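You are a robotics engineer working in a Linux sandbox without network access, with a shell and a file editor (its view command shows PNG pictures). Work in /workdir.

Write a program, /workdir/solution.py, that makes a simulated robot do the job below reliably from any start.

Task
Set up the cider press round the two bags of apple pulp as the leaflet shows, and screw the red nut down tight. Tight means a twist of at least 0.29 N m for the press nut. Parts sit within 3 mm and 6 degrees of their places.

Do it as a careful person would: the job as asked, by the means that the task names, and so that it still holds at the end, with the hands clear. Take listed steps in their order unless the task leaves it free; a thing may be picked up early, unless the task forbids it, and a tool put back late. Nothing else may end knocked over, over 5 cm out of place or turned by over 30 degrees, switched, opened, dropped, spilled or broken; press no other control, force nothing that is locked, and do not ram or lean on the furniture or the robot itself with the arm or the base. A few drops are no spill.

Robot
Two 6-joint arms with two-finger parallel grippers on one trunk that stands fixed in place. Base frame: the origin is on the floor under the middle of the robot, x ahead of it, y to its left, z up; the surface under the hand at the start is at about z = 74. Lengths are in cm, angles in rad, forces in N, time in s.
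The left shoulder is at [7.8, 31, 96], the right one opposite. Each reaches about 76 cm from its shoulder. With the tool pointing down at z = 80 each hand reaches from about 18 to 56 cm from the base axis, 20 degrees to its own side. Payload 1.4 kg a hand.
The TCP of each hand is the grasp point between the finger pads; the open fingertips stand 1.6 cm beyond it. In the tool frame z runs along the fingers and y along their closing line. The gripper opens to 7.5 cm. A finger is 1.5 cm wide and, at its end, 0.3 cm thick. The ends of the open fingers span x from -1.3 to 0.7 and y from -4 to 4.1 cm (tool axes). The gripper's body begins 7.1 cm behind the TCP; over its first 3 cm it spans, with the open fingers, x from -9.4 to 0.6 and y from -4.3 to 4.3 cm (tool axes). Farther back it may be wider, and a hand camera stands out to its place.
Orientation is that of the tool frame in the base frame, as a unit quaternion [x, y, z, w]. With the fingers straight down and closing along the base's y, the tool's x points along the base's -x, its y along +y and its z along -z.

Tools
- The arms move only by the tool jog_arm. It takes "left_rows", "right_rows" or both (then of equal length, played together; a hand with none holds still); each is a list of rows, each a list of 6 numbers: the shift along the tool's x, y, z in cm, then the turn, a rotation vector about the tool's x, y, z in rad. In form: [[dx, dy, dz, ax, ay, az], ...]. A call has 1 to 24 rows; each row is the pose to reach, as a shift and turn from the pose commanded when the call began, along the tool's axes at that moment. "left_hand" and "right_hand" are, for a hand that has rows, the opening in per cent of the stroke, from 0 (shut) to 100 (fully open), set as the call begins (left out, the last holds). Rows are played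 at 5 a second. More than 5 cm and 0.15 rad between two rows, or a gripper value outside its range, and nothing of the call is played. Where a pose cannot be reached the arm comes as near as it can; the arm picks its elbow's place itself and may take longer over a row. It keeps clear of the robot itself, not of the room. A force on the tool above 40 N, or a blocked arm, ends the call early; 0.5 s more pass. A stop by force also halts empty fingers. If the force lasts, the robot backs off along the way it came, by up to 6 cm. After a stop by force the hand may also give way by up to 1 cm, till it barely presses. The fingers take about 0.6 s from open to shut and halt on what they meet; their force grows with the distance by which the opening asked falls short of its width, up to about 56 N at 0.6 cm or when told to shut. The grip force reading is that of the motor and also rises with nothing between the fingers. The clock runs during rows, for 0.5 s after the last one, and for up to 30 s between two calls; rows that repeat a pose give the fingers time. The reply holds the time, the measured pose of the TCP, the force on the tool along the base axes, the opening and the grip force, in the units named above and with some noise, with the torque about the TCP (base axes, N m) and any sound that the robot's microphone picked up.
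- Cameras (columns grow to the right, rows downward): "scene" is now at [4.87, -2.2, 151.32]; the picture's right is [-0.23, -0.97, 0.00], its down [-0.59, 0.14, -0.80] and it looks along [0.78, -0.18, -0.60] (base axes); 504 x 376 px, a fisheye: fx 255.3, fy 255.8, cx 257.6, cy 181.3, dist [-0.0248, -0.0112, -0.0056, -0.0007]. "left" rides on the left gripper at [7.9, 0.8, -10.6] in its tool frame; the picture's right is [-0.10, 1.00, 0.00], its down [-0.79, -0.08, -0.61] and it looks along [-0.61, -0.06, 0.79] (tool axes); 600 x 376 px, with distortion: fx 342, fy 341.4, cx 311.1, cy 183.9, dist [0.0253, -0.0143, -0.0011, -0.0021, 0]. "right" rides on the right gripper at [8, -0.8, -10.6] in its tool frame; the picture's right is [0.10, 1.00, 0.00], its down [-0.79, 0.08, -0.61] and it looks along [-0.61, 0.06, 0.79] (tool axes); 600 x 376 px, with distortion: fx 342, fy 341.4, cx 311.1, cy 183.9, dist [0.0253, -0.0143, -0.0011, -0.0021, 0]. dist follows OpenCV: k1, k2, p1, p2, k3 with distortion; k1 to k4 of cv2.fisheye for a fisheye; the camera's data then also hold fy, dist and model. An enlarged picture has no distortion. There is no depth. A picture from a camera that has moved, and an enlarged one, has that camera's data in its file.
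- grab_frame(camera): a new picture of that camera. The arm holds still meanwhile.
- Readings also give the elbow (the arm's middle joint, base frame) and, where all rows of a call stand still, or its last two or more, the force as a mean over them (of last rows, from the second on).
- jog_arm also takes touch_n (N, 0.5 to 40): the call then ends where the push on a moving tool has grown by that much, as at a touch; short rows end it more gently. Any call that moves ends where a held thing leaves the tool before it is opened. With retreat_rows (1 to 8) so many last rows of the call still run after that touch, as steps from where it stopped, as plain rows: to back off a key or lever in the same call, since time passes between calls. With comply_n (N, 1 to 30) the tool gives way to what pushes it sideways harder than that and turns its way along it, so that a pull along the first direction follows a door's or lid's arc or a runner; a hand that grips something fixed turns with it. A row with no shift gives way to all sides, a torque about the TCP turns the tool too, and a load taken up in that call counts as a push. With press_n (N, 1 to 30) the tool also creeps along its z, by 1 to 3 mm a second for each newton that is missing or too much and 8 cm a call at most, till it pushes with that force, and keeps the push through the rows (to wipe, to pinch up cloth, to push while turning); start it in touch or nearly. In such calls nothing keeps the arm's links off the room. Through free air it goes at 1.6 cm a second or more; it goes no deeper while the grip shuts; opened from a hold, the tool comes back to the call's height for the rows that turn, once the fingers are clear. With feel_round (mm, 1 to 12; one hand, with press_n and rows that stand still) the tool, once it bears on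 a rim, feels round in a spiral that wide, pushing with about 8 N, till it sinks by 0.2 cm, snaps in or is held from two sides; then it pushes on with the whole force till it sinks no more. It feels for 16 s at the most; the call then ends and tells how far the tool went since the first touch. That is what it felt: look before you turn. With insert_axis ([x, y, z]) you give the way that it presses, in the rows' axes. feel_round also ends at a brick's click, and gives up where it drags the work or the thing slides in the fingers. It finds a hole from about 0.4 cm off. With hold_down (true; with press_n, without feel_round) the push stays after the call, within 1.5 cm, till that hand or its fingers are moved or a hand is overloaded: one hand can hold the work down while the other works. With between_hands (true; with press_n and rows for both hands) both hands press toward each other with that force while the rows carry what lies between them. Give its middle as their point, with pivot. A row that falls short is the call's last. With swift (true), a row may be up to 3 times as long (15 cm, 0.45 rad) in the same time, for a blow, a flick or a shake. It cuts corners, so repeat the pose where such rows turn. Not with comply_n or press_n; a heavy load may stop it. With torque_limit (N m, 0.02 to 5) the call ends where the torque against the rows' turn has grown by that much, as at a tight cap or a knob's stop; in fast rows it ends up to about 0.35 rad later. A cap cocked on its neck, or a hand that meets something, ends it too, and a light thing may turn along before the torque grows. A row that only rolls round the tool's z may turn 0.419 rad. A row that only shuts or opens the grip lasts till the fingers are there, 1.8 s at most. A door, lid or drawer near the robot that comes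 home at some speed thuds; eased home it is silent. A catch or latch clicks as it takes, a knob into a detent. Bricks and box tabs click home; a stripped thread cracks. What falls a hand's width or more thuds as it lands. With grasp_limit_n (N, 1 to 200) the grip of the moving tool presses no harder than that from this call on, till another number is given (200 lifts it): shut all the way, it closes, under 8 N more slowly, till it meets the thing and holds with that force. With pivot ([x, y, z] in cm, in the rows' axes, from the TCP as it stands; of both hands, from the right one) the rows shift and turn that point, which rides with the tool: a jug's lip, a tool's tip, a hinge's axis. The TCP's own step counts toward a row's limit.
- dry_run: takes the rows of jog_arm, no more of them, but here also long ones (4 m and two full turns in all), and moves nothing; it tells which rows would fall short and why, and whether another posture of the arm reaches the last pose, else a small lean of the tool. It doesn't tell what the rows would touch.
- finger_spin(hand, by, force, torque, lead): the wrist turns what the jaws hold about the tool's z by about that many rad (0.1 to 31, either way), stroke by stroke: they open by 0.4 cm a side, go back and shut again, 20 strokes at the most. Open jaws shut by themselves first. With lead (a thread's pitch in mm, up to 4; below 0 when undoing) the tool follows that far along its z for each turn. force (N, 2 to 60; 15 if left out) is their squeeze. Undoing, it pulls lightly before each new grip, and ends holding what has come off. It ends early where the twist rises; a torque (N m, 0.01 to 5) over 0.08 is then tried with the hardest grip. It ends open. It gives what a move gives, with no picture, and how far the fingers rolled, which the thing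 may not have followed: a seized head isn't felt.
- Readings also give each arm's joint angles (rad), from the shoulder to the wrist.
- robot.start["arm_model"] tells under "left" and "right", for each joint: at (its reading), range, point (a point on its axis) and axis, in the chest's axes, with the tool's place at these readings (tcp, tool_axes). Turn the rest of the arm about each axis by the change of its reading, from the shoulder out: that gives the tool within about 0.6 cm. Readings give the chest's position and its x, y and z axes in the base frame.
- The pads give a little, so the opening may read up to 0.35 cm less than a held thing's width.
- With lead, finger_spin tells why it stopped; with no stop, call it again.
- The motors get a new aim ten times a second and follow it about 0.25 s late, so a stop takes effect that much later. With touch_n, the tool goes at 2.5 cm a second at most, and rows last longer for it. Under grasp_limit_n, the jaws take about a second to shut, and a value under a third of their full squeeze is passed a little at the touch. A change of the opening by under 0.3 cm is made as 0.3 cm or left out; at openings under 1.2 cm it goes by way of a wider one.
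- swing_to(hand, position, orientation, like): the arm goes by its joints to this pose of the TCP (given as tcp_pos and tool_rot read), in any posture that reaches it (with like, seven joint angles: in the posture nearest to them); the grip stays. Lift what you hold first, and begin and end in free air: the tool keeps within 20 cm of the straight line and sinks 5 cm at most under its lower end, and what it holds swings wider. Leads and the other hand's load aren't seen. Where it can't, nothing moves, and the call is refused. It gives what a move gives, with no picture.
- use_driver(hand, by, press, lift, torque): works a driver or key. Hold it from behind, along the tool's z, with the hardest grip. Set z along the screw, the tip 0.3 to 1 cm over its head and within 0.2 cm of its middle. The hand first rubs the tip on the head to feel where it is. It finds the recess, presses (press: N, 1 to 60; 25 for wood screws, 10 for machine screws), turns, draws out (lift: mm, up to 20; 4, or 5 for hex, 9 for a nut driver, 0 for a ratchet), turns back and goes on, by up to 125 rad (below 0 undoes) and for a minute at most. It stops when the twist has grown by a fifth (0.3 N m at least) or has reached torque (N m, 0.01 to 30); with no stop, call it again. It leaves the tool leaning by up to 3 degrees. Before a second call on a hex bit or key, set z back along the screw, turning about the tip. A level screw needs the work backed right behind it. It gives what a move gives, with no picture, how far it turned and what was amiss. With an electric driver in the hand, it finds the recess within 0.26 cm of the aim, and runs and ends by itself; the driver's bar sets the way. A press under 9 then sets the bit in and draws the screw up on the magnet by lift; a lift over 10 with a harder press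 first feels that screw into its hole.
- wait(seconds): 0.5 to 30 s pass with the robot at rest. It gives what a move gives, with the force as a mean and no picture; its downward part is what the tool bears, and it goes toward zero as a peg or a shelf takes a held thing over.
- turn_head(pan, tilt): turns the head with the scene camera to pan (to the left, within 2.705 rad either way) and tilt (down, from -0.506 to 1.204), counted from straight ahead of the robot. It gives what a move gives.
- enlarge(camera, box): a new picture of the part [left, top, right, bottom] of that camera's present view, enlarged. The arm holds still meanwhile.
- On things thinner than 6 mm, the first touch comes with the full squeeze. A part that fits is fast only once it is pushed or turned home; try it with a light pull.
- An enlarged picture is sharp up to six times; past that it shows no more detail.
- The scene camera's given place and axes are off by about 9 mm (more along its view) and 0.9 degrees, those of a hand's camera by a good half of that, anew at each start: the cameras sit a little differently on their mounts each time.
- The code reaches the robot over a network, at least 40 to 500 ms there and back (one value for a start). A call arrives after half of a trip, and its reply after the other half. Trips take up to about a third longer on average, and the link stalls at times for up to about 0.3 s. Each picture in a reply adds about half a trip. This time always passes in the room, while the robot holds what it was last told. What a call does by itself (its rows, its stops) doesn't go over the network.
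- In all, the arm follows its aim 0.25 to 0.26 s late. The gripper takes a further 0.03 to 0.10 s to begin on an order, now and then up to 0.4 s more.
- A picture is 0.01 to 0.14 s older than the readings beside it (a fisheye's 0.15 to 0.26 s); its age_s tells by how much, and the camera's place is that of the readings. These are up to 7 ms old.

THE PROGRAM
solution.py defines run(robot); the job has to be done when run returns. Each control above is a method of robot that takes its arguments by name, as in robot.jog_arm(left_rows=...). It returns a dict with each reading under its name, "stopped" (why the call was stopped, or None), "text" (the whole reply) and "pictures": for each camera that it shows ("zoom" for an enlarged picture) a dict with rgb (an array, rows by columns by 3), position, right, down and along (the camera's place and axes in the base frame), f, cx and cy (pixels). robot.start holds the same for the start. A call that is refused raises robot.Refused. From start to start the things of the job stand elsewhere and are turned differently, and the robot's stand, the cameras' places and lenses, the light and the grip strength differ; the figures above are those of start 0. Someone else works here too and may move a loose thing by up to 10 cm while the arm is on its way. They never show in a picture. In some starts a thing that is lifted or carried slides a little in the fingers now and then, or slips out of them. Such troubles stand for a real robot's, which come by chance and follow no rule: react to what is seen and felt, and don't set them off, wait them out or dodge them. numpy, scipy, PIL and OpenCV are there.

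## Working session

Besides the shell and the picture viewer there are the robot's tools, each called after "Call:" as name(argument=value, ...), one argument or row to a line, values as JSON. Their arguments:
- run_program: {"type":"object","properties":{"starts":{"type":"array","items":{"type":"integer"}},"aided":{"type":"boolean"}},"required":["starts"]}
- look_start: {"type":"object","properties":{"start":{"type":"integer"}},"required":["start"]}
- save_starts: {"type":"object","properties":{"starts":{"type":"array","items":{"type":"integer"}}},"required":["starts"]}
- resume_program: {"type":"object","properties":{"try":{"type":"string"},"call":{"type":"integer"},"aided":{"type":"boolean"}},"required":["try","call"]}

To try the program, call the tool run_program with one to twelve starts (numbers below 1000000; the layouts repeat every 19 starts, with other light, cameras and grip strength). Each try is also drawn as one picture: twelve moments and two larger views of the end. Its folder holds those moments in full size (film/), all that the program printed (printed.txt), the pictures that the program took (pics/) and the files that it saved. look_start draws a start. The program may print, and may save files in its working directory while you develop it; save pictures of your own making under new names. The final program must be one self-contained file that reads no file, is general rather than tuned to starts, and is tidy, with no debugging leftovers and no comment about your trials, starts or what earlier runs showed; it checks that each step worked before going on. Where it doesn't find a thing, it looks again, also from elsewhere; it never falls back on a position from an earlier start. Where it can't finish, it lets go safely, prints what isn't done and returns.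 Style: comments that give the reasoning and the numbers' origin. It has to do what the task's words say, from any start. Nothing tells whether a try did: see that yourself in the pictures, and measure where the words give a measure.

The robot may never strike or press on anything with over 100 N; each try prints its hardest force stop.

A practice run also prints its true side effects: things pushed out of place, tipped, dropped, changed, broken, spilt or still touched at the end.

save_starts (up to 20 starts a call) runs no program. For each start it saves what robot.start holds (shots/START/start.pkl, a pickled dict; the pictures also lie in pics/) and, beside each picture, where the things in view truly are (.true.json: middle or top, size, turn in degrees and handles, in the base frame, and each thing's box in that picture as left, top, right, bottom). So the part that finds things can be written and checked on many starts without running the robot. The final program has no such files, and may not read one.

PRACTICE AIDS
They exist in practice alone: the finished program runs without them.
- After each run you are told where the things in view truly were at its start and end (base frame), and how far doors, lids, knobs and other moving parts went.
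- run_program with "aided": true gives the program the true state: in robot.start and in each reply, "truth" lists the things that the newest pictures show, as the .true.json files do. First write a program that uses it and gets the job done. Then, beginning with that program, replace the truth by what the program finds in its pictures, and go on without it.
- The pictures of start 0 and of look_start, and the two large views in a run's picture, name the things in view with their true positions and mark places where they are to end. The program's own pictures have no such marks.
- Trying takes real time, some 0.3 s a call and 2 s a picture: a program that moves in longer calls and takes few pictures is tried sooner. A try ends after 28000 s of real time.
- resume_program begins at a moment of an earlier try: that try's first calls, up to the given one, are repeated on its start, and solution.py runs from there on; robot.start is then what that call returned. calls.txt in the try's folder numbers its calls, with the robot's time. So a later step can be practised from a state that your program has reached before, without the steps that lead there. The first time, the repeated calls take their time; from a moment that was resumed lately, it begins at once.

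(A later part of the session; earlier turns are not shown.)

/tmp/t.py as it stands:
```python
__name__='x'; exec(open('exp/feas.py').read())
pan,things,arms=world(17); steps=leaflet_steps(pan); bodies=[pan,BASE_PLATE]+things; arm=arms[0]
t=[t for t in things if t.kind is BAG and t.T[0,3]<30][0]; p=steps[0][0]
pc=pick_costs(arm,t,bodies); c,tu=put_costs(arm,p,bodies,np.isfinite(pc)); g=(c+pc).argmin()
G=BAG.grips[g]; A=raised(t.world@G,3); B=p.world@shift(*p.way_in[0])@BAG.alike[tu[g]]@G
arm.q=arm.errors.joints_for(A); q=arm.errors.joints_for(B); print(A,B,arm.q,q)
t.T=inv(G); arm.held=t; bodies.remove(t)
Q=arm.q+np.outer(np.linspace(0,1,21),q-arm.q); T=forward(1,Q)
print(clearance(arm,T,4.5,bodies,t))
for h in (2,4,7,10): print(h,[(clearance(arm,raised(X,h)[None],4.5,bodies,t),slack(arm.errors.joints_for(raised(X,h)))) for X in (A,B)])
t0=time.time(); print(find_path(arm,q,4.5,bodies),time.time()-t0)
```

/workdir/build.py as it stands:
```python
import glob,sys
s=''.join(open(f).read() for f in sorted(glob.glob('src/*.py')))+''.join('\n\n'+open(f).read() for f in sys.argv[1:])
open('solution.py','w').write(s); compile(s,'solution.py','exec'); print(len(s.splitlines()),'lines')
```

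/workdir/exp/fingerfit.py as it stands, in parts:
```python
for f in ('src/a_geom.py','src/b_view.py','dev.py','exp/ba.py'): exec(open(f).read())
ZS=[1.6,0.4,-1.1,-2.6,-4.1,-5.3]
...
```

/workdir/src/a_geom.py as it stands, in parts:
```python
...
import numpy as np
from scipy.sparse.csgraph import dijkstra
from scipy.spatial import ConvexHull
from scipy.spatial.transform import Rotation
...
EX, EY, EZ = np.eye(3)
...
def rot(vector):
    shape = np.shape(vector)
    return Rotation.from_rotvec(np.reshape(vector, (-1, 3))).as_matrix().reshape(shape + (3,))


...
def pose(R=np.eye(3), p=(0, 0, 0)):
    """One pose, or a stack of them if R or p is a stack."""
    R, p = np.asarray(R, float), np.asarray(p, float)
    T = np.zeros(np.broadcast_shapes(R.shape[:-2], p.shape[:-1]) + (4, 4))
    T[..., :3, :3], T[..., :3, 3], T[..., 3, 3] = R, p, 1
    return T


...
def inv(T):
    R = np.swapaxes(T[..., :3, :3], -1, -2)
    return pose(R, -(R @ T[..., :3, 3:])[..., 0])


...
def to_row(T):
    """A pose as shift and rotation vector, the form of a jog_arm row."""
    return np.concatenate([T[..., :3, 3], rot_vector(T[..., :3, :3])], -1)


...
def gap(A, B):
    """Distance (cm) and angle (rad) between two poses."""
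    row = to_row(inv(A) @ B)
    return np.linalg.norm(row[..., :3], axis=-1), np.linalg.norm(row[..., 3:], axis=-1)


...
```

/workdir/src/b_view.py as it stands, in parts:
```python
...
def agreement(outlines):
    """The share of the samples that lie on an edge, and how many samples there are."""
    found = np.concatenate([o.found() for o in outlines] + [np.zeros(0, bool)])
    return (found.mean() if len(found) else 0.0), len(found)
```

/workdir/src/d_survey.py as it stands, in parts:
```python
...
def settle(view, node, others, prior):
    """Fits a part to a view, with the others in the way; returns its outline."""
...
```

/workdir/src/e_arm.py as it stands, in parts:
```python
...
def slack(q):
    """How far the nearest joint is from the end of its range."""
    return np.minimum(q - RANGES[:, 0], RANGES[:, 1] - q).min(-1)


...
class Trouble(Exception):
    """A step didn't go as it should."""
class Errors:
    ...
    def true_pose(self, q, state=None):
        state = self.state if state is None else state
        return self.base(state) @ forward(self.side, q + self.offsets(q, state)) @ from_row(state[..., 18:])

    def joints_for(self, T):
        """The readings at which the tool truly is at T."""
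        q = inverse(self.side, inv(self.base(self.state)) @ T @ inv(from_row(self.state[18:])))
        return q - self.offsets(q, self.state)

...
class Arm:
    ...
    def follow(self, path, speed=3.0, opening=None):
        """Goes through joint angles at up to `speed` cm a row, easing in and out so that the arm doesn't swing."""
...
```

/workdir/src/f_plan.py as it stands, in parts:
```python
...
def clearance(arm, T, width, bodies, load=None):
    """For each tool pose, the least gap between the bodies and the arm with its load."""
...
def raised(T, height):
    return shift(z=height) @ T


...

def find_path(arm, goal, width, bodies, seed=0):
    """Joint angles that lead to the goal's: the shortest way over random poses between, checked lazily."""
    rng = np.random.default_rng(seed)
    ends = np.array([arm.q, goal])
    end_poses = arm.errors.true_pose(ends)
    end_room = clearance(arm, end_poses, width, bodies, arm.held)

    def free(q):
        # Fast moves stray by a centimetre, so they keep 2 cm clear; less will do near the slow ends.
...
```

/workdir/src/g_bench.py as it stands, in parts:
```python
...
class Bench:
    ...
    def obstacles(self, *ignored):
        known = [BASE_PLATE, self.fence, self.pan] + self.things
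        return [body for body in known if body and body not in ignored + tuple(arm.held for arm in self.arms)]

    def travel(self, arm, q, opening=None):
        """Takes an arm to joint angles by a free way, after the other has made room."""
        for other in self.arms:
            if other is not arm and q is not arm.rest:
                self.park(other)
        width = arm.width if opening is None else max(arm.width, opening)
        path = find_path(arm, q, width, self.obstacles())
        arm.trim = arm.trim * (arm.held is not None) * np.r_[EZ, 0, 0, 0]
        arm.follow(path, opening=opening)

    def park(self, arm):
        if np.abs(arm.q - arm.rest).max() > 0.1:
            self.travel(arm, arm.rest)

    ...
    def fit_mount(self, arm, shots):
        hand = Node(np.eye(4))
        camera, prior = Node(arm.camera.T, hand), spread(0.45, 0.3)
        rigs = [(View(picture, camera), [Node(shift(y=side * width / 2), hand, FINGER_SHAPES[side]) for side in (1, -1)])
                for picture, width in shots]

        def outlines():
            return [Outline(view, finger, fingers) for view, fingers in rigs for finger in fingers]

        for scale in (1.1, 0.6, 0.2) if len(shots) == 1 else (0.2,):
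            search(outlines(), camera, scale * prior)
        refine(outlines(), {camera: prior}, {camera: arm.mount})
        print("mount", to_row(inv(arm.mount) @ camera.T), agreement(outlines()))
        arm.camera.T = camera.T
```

View /workdir/pics/m.png

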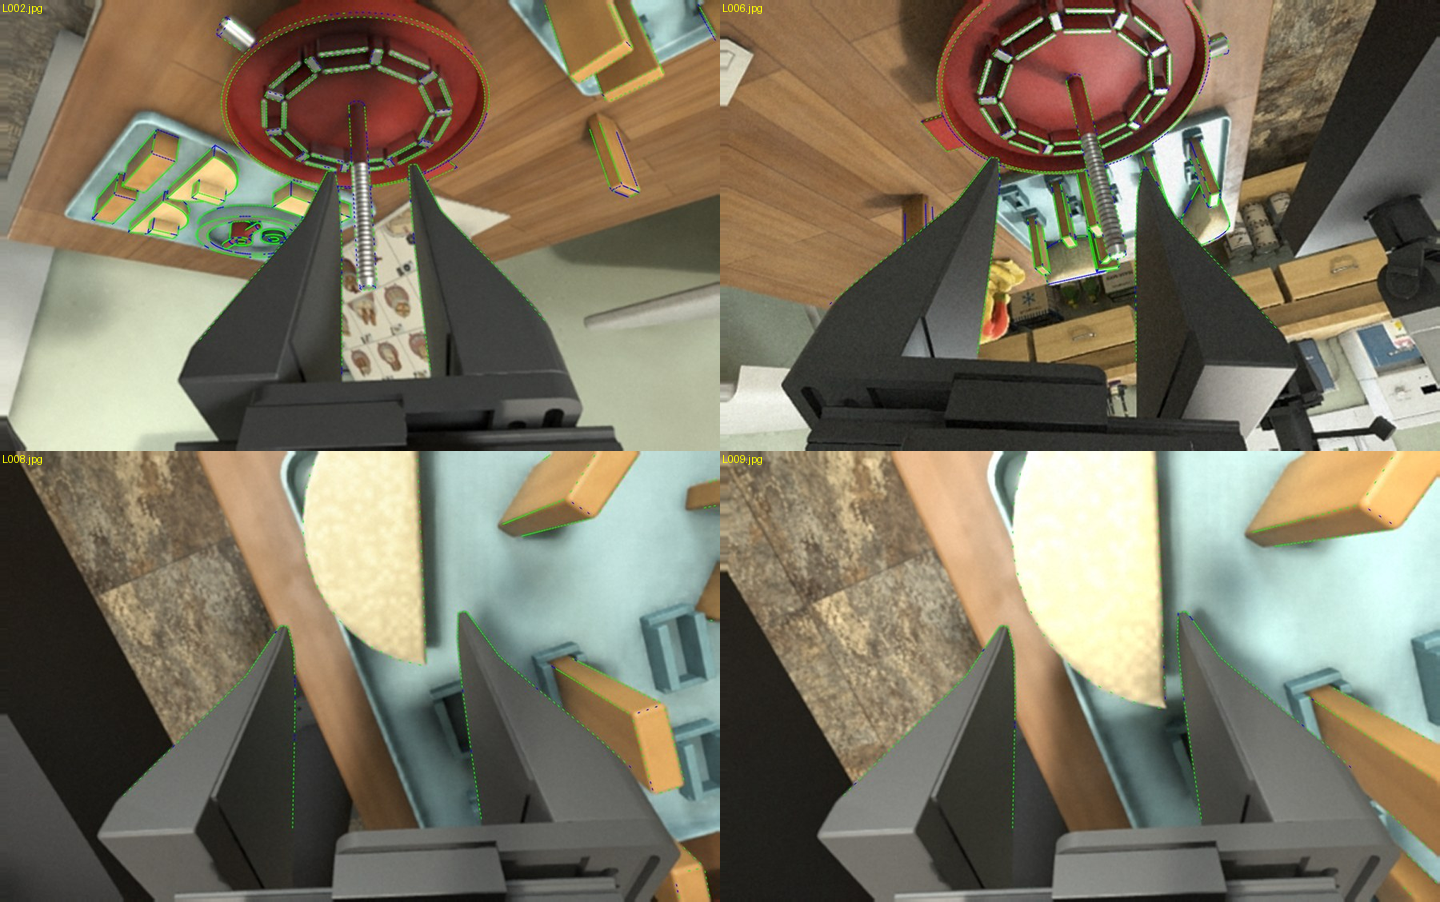

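```bash
cd /workdir; export OMP_NUM_THREADS=1 OPENBLAS_NUM_THREADS=1; python3 - <<'E'
s=open('src/f_plan.py').read()
a=s.index('def find_path(')
s=s[:a]+'''def way_up(arm, q, width, bodies):
    """Joint angles that lead straight up from these until the hand and its load are in the clear."""
    heights = np.arange(0, 12.1, 1.0)
    T = np.array([raised(arm.errors.true_pose(q), height) for height in heights])
    path, room = arm.errors.joints_for(T), clearance(arm, T, width, bodies, arm.held)
    barred = (room < min(room[0] - 0.1, 0.4)) | (slack(path) < min(slack(q) - 0.01, 0.05))
    merit = np.where(np.cumsum(barred) > 0, -np.inf, np.minimum(room, 2.2) - 0.07 * heights)
    return np.r_[[q], path[1:merit.argmax() + 1]]


def find_path(arm, start, goal, width, bodies):
    """Joint angles that lead from start to goal: a tree grows from each, over random poses, until they meet."""
    rng = np.random.default_rng(0)
    end_poses = arm.errors.true_pose(np.array([start, goal]))
    end_room = clearance(arm, end_poses, width, bodies, arm.held)

    def free(q):
        # Fast moves stray by a centimetre, hence the margin; less will do near the slow ends.
        T = arm.errors.true_pose(q)
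        distance, angle = gap(T[:, None], end_poses)
        needed = (end_room - 0.15 + 0.15 * (distance + 8 * angle)).min(1).clip(max=margin)
        return clearance(arm, T, width, bodies, arm.held) > needed

    def length(a, b):
        return np.linalg.norm((a - b) * [40, 40, 30, 18, 18, 10], axis=-1)     # each joint's usual lever

    def passable(a, b):
        count = int(length(a, b) / 1.3) + 2
        q = a + np.outer(np.arange(1, count) / count, b - a)
        return free(q[(count - 2) % 6 // 2::6]).all() and free(q).all()

    def shortened(route):
        if len(route) < 3:
            return route
        last = next(k for k in range(len(route) - 1, 0, -1) if k == 1 or passable(route[0], route[k]))
        return route[:1] + shortened(route[last:])

    for margin, count in ((1.8, 80), (1.2, 250), (0.6, 500)):
        if passable(start, goal):
            return np.array([goal])
        T = arm.errors.true_pose(start + np.outer(rng.uniform(-0.3, 1.3, count).clip(0, 1), goal - start))
        wander = rng.normal(size=(count, 6)) * [6, 6, 3, 0.2, 0.2, 0.3] * np.linspace(0.1, 2 / margin, count)[:, None]
        T = pose(rot(wander[:, 3:]) @ T[:, :3, :3], T[:, :3, 3] + wander[:, :3] + np.outer(rng.uniform(0, 13, count), EZ))
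        upward = np.array([raised(end, height) for height in (3, 6, 9, 12) for end in end_poses])
        nodes = arm.errors.joints_for(np.r_[upward, T])
        nodes = nodes[slack(nodes) > 0.05]
        trees = [[start]], [[goal]]     # each holds the routes from its root
        for node in nodes[free(nodes)] if len(nodes) else []:
            joined = []
            for tree in trees:
                nearest = sorted(tree, key=lambda route: length(route[-1], node))[:2]
                route = next((route for route in nearest if passable(route[-1], node)), None)
                if route:
                    tree.append(route + [node])
                    joined.append(route)
            if len(joined) == 2:
                return np.array(shortened(joined[0] + [node] + joined[1][::-1])[1:])
    raise Trouble(f"no free way for the {arm.name} arm")
'''
open('src/f_plan.py','w').write(s)
s=open('src/g_bench.py').read()
a=s.index('        path = find_path(arm, q, width'); b=s.index('    def park(')
s=s[:a]+'''        bodies = self.obstacles()
        up, down = (way_up(arm, end, width, bodies) for end in (arm.q, q))
        across = find_path(arm, up[-1], down[-1], width, bodies)
        if len(up) > 1:
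            arm.follow(up[1:], 1.5)
        arm.trim = arm.trim * (arm.held is not None) * np.r_[EZ, 0, 0, 0]
        for corner in across:
            arm.follow([corner], opening=opening)
        if len(down) > 1:
            arm.settle(arm.errors.true_pose(down[-1]), 0.3)
            arm.follow(down[-2::-1], 1.2)

'''+s[b:]
s=s.replace('''        print("mount", to_row(inv(arm.mount) @ camera.T), agreement(outlines()))\n''','')
open('src/g_bench.py','w').write(s)
s=open('src/a_geom.py').read().replace("from scipy.sparse.csgraph import dijkstra\n","")
open('src/a_geom.py','w').write(s)
E
sed -i 's/^t0=time.time(); print(find_path.*/t0=time.time(); u,d=[way_up(arm,e,4.5,bodies) for e in (arm.q,q)]; print(len(u),len(d),forward(1,find_path(arm,u[-1],d[-1],4.5,bodies))[:,:3,3],time.time()-t0)/' /tmp/t.py; python3 /tmp/t.py 2>&1 | tail -5; python3 build.py exp/dbg.py exp/e8.py
```

```text
10 [(array([3.]), np.float64(0.5001724613322294)), (array([1.808]), np.float64(0.08695061828660644))]
3 1 [[31.672 16.587 94.677]
 [41.934 10.512 86.224]
 [44.768  7.1   97.695]
 [44.955  0.574 85.894]] 2.8852431774139404
1770 lines
```

Call:
run_program(
  starts=[17],
)

```text
start 17: the program crashed; ended at 166 s after 76 calls; force stops 0; side effects: none; picture: runs/016_start17/film.png
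truly, at the start (base frame, cm): press pan middle [40.3, -2.2, 83.8], turned -94.0 degrees; oak stave middle [45.8, 30.2, 78.9], turned -19.0 degrees; oak stave middle [35.8, 23.5, 78.9], turned -91.0 degrees; oak stave middle [44.7, 25.8, 78.9], turned -126.0 degrees; oak stave middle [36.6, 33.6, 78.9], turned 38.0 degrees; oak stave middle [53.8, 23.3, 78.9], turned -91.0 degrees; oak stave middle [29.7, 16.6, 78.9], turned -91.0 degrees; oak stave middle [35.7, 16.5, 78.9], turned -91.0 degrees; oak stave middle [43.9, 15.6, 78.9], turned 97.0 degrees; oak stave middle [47.7, 16.4, 78.9], turned -91.0 degrees; oak stave middle [65.0, 11.1, 78.5], turned 13.0 degrees; basket hoop middle [49.6, -36.4, 75.3], turned -92.0 degrees; pulp bag middle [52.0, 36.1, 77.6], turned 171.0 degrees; half board middle [36.8, -38.7, 76.1], turned -92.0 degrees; press block middle [30.2, -24.3, 75.9], turned -2.0 degrees; pulp bag middle [28.5, 34.7, 77.6], turned 73.0 degrees
truly, at the end (base frame, cm): press pan middle [40.3, -2.2, 83.8], turned -94.0 degrees; oak stave middle [45.8, 30.2, 78.9], turned -19.0 degrees; oak stave middle [35.8, 23.5, 78.9], turned -91.0 degrees; oak stave middle [44.7, 25.8, 78.9], turned -126.0 degrees; oak stave middle [36.6, 33.6, 78.9], turned 38.0 degrees; oak stave middle [53.8, 23.3, 78.9], turned -91.0 degrees; oak stave middle [29.7, 16.6, 78.9], turned -91.0 degrees; oak stave middle [35.7, 16.5, 78.9], turned -91.0 degrees; oak stave middle [43.9, 15.6, 78.9], turned 97.0 degrees; oak stave middle [47.7, 16.4, 78.9], turned -91.0 degrees; oak stave middle [65.0, 11.1, 78.5], turned 13.0 degrees; basket hoop middle [49.6, -36.4, 75.3], turned -92.0 degrees; pulp bag middle [52.0, 36.1, 77.6], turned 171.0 degrees; half board middle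 [36.8, -38.7, 76.1], turned -92.0 degrees; press block middle [30.2, -24.3, 75.9], turned -2.0 degrees; pulp bag middle [43.8, -2.6, 80.6], turned -94.0 degrees
  L1 survey 20 things 30s
  L2 t48 l 0.00 0.83 hand [ 1.09  1.13 -0.38 -2.18  1.34 -1.01]
  L3 t52 l 0.00 0.86 hand [ 0.03 -0.07  0.21 -0.14  0.4   0.04]
  L4 t58 l 0.00 0.85 hand [-0.19 -0.   -0.2  -0.13  0.05  0.01]
  L5 t72 r 0.00 0.87 hand [-1.05  1.31 -0.17 -1.29 -2.83 -2.61]
  L6 t76 r 0.00 0.86 hand [-0.06 -0.11  0.11  0.24 -0.19 -0.21]
  L7 t82 r 0.00 0.88 hand [ 0.02  0.15  0.06  0.34  0.16 -0.  ]
bag left cost 4.1 [27.85 35.87 77.65]
  L8 t102 l 0.98 0.95 hand [ 0.02  0.27  0.07 -0.1  -0.14 -0.16] bag [ 0.05 -0.06 -0.08  0.    0.   -0.1 ] [0.12 0.11 0.16]
  L9 t105 l 0.98 0.97 hand [-0.08  0.01  0.01  0.06 -0.15  0.03] bag [ 0.04 -0.02  0.   -0.   -0.   -0.12] [0.09 0.09 0.13]
  gripped 4.58 4.3 18.6
  L10 t142 l 0.93 0.83 hand [-0.15  0.04  0.03  0.14 -0.12 -0.  ] bag [-0.12 -0.11  0.04  0.6  -0.52 -0.14] [0.06 0.06 0.06]
  L11 t146 l 0.89 0.81 hand [0.03 0.06 0.   0.11 0.02 0.03] bag [ 0.    0.01 -0.02  0.26 -0.11  0.22] [0.06 0.09 0.06]
   h 2.30 [0.14 0.11 0.05] [ 4.4 -1.5 -3. ]
   h 2.10 [0.18 0.01 0.12] [ 2.1 -1.2 -2.7]
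   h 1.90 [ 0.13 -0.1   0.28] [-3.6  1.4 -2.3]
   h 1.70 [-0.01 -0.1   0.33] [-2.6  0.1 -2.1]
   h 1.50 [-0.12  0.03  0.23] [-0.2  0.6 -2.2]
   h 1.00 [-0.11  0.11  0.18] [ 1.8 -1.  -3. ]
   h 0.50 [-0.06 -0.05  0.03] [-0.4 -0.6 -2.1]
   h -0.00 [-0.23  0.05 -0.46] [ 3.5 -0.7 -1.4]
   h -0.30 [-0.18  0.24 -0.69] [-0.5  1.   0.2]
  left 0.3901362901524625
  L12 t166 l 0.92 0.85 hand [ 0.09  0.03  0.03 -0.08  0.09 -0.02] bag [ 0.02  0.08  0.17 -1.93 -0.01  0.18] [0.07 0.06 0.11]
  placed bag 0.92 [ 0.02  0.08  0.17 -1.92 -0.01  0.18]
Traceback (most recent call last):
  File "solution.py", line 1770, in run
    direct(bench,place,[t for t in bench.things if t.kind is place.kind and t.parent is None])
    ~~~~~~^^^^^^^^^^^^^^^^^^^^^^^^^^^^^^^^^^^^^^^^^^^^^^^^^^^^^^^^^^^^^^^^^^^^^^^^^^^^^^^^^^^^
  File "solution.py", line 1761, in direct
    c,t,arm,g,turns=min(opts,key=lambda o:o[0])
                    ~~~^^^^^^^^^^^^^^^^^^^^^^^^
ValueError: min() iterable argument is empty
```

```bash
cd /workdir; python3 - <<'E'
import cv2,numpy as np
a=[cv2.imread(f'runs/016_start17/L0{k}.jpg') for k in ('11','12')]
p=cv2.imread('runs/016_start17/L001.jpg')[:600]
cv2.imwrite('pics/m.png',np.vstack([np.hstack(a),p[:,:1800]]))
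E
```

```text
(no output)
```

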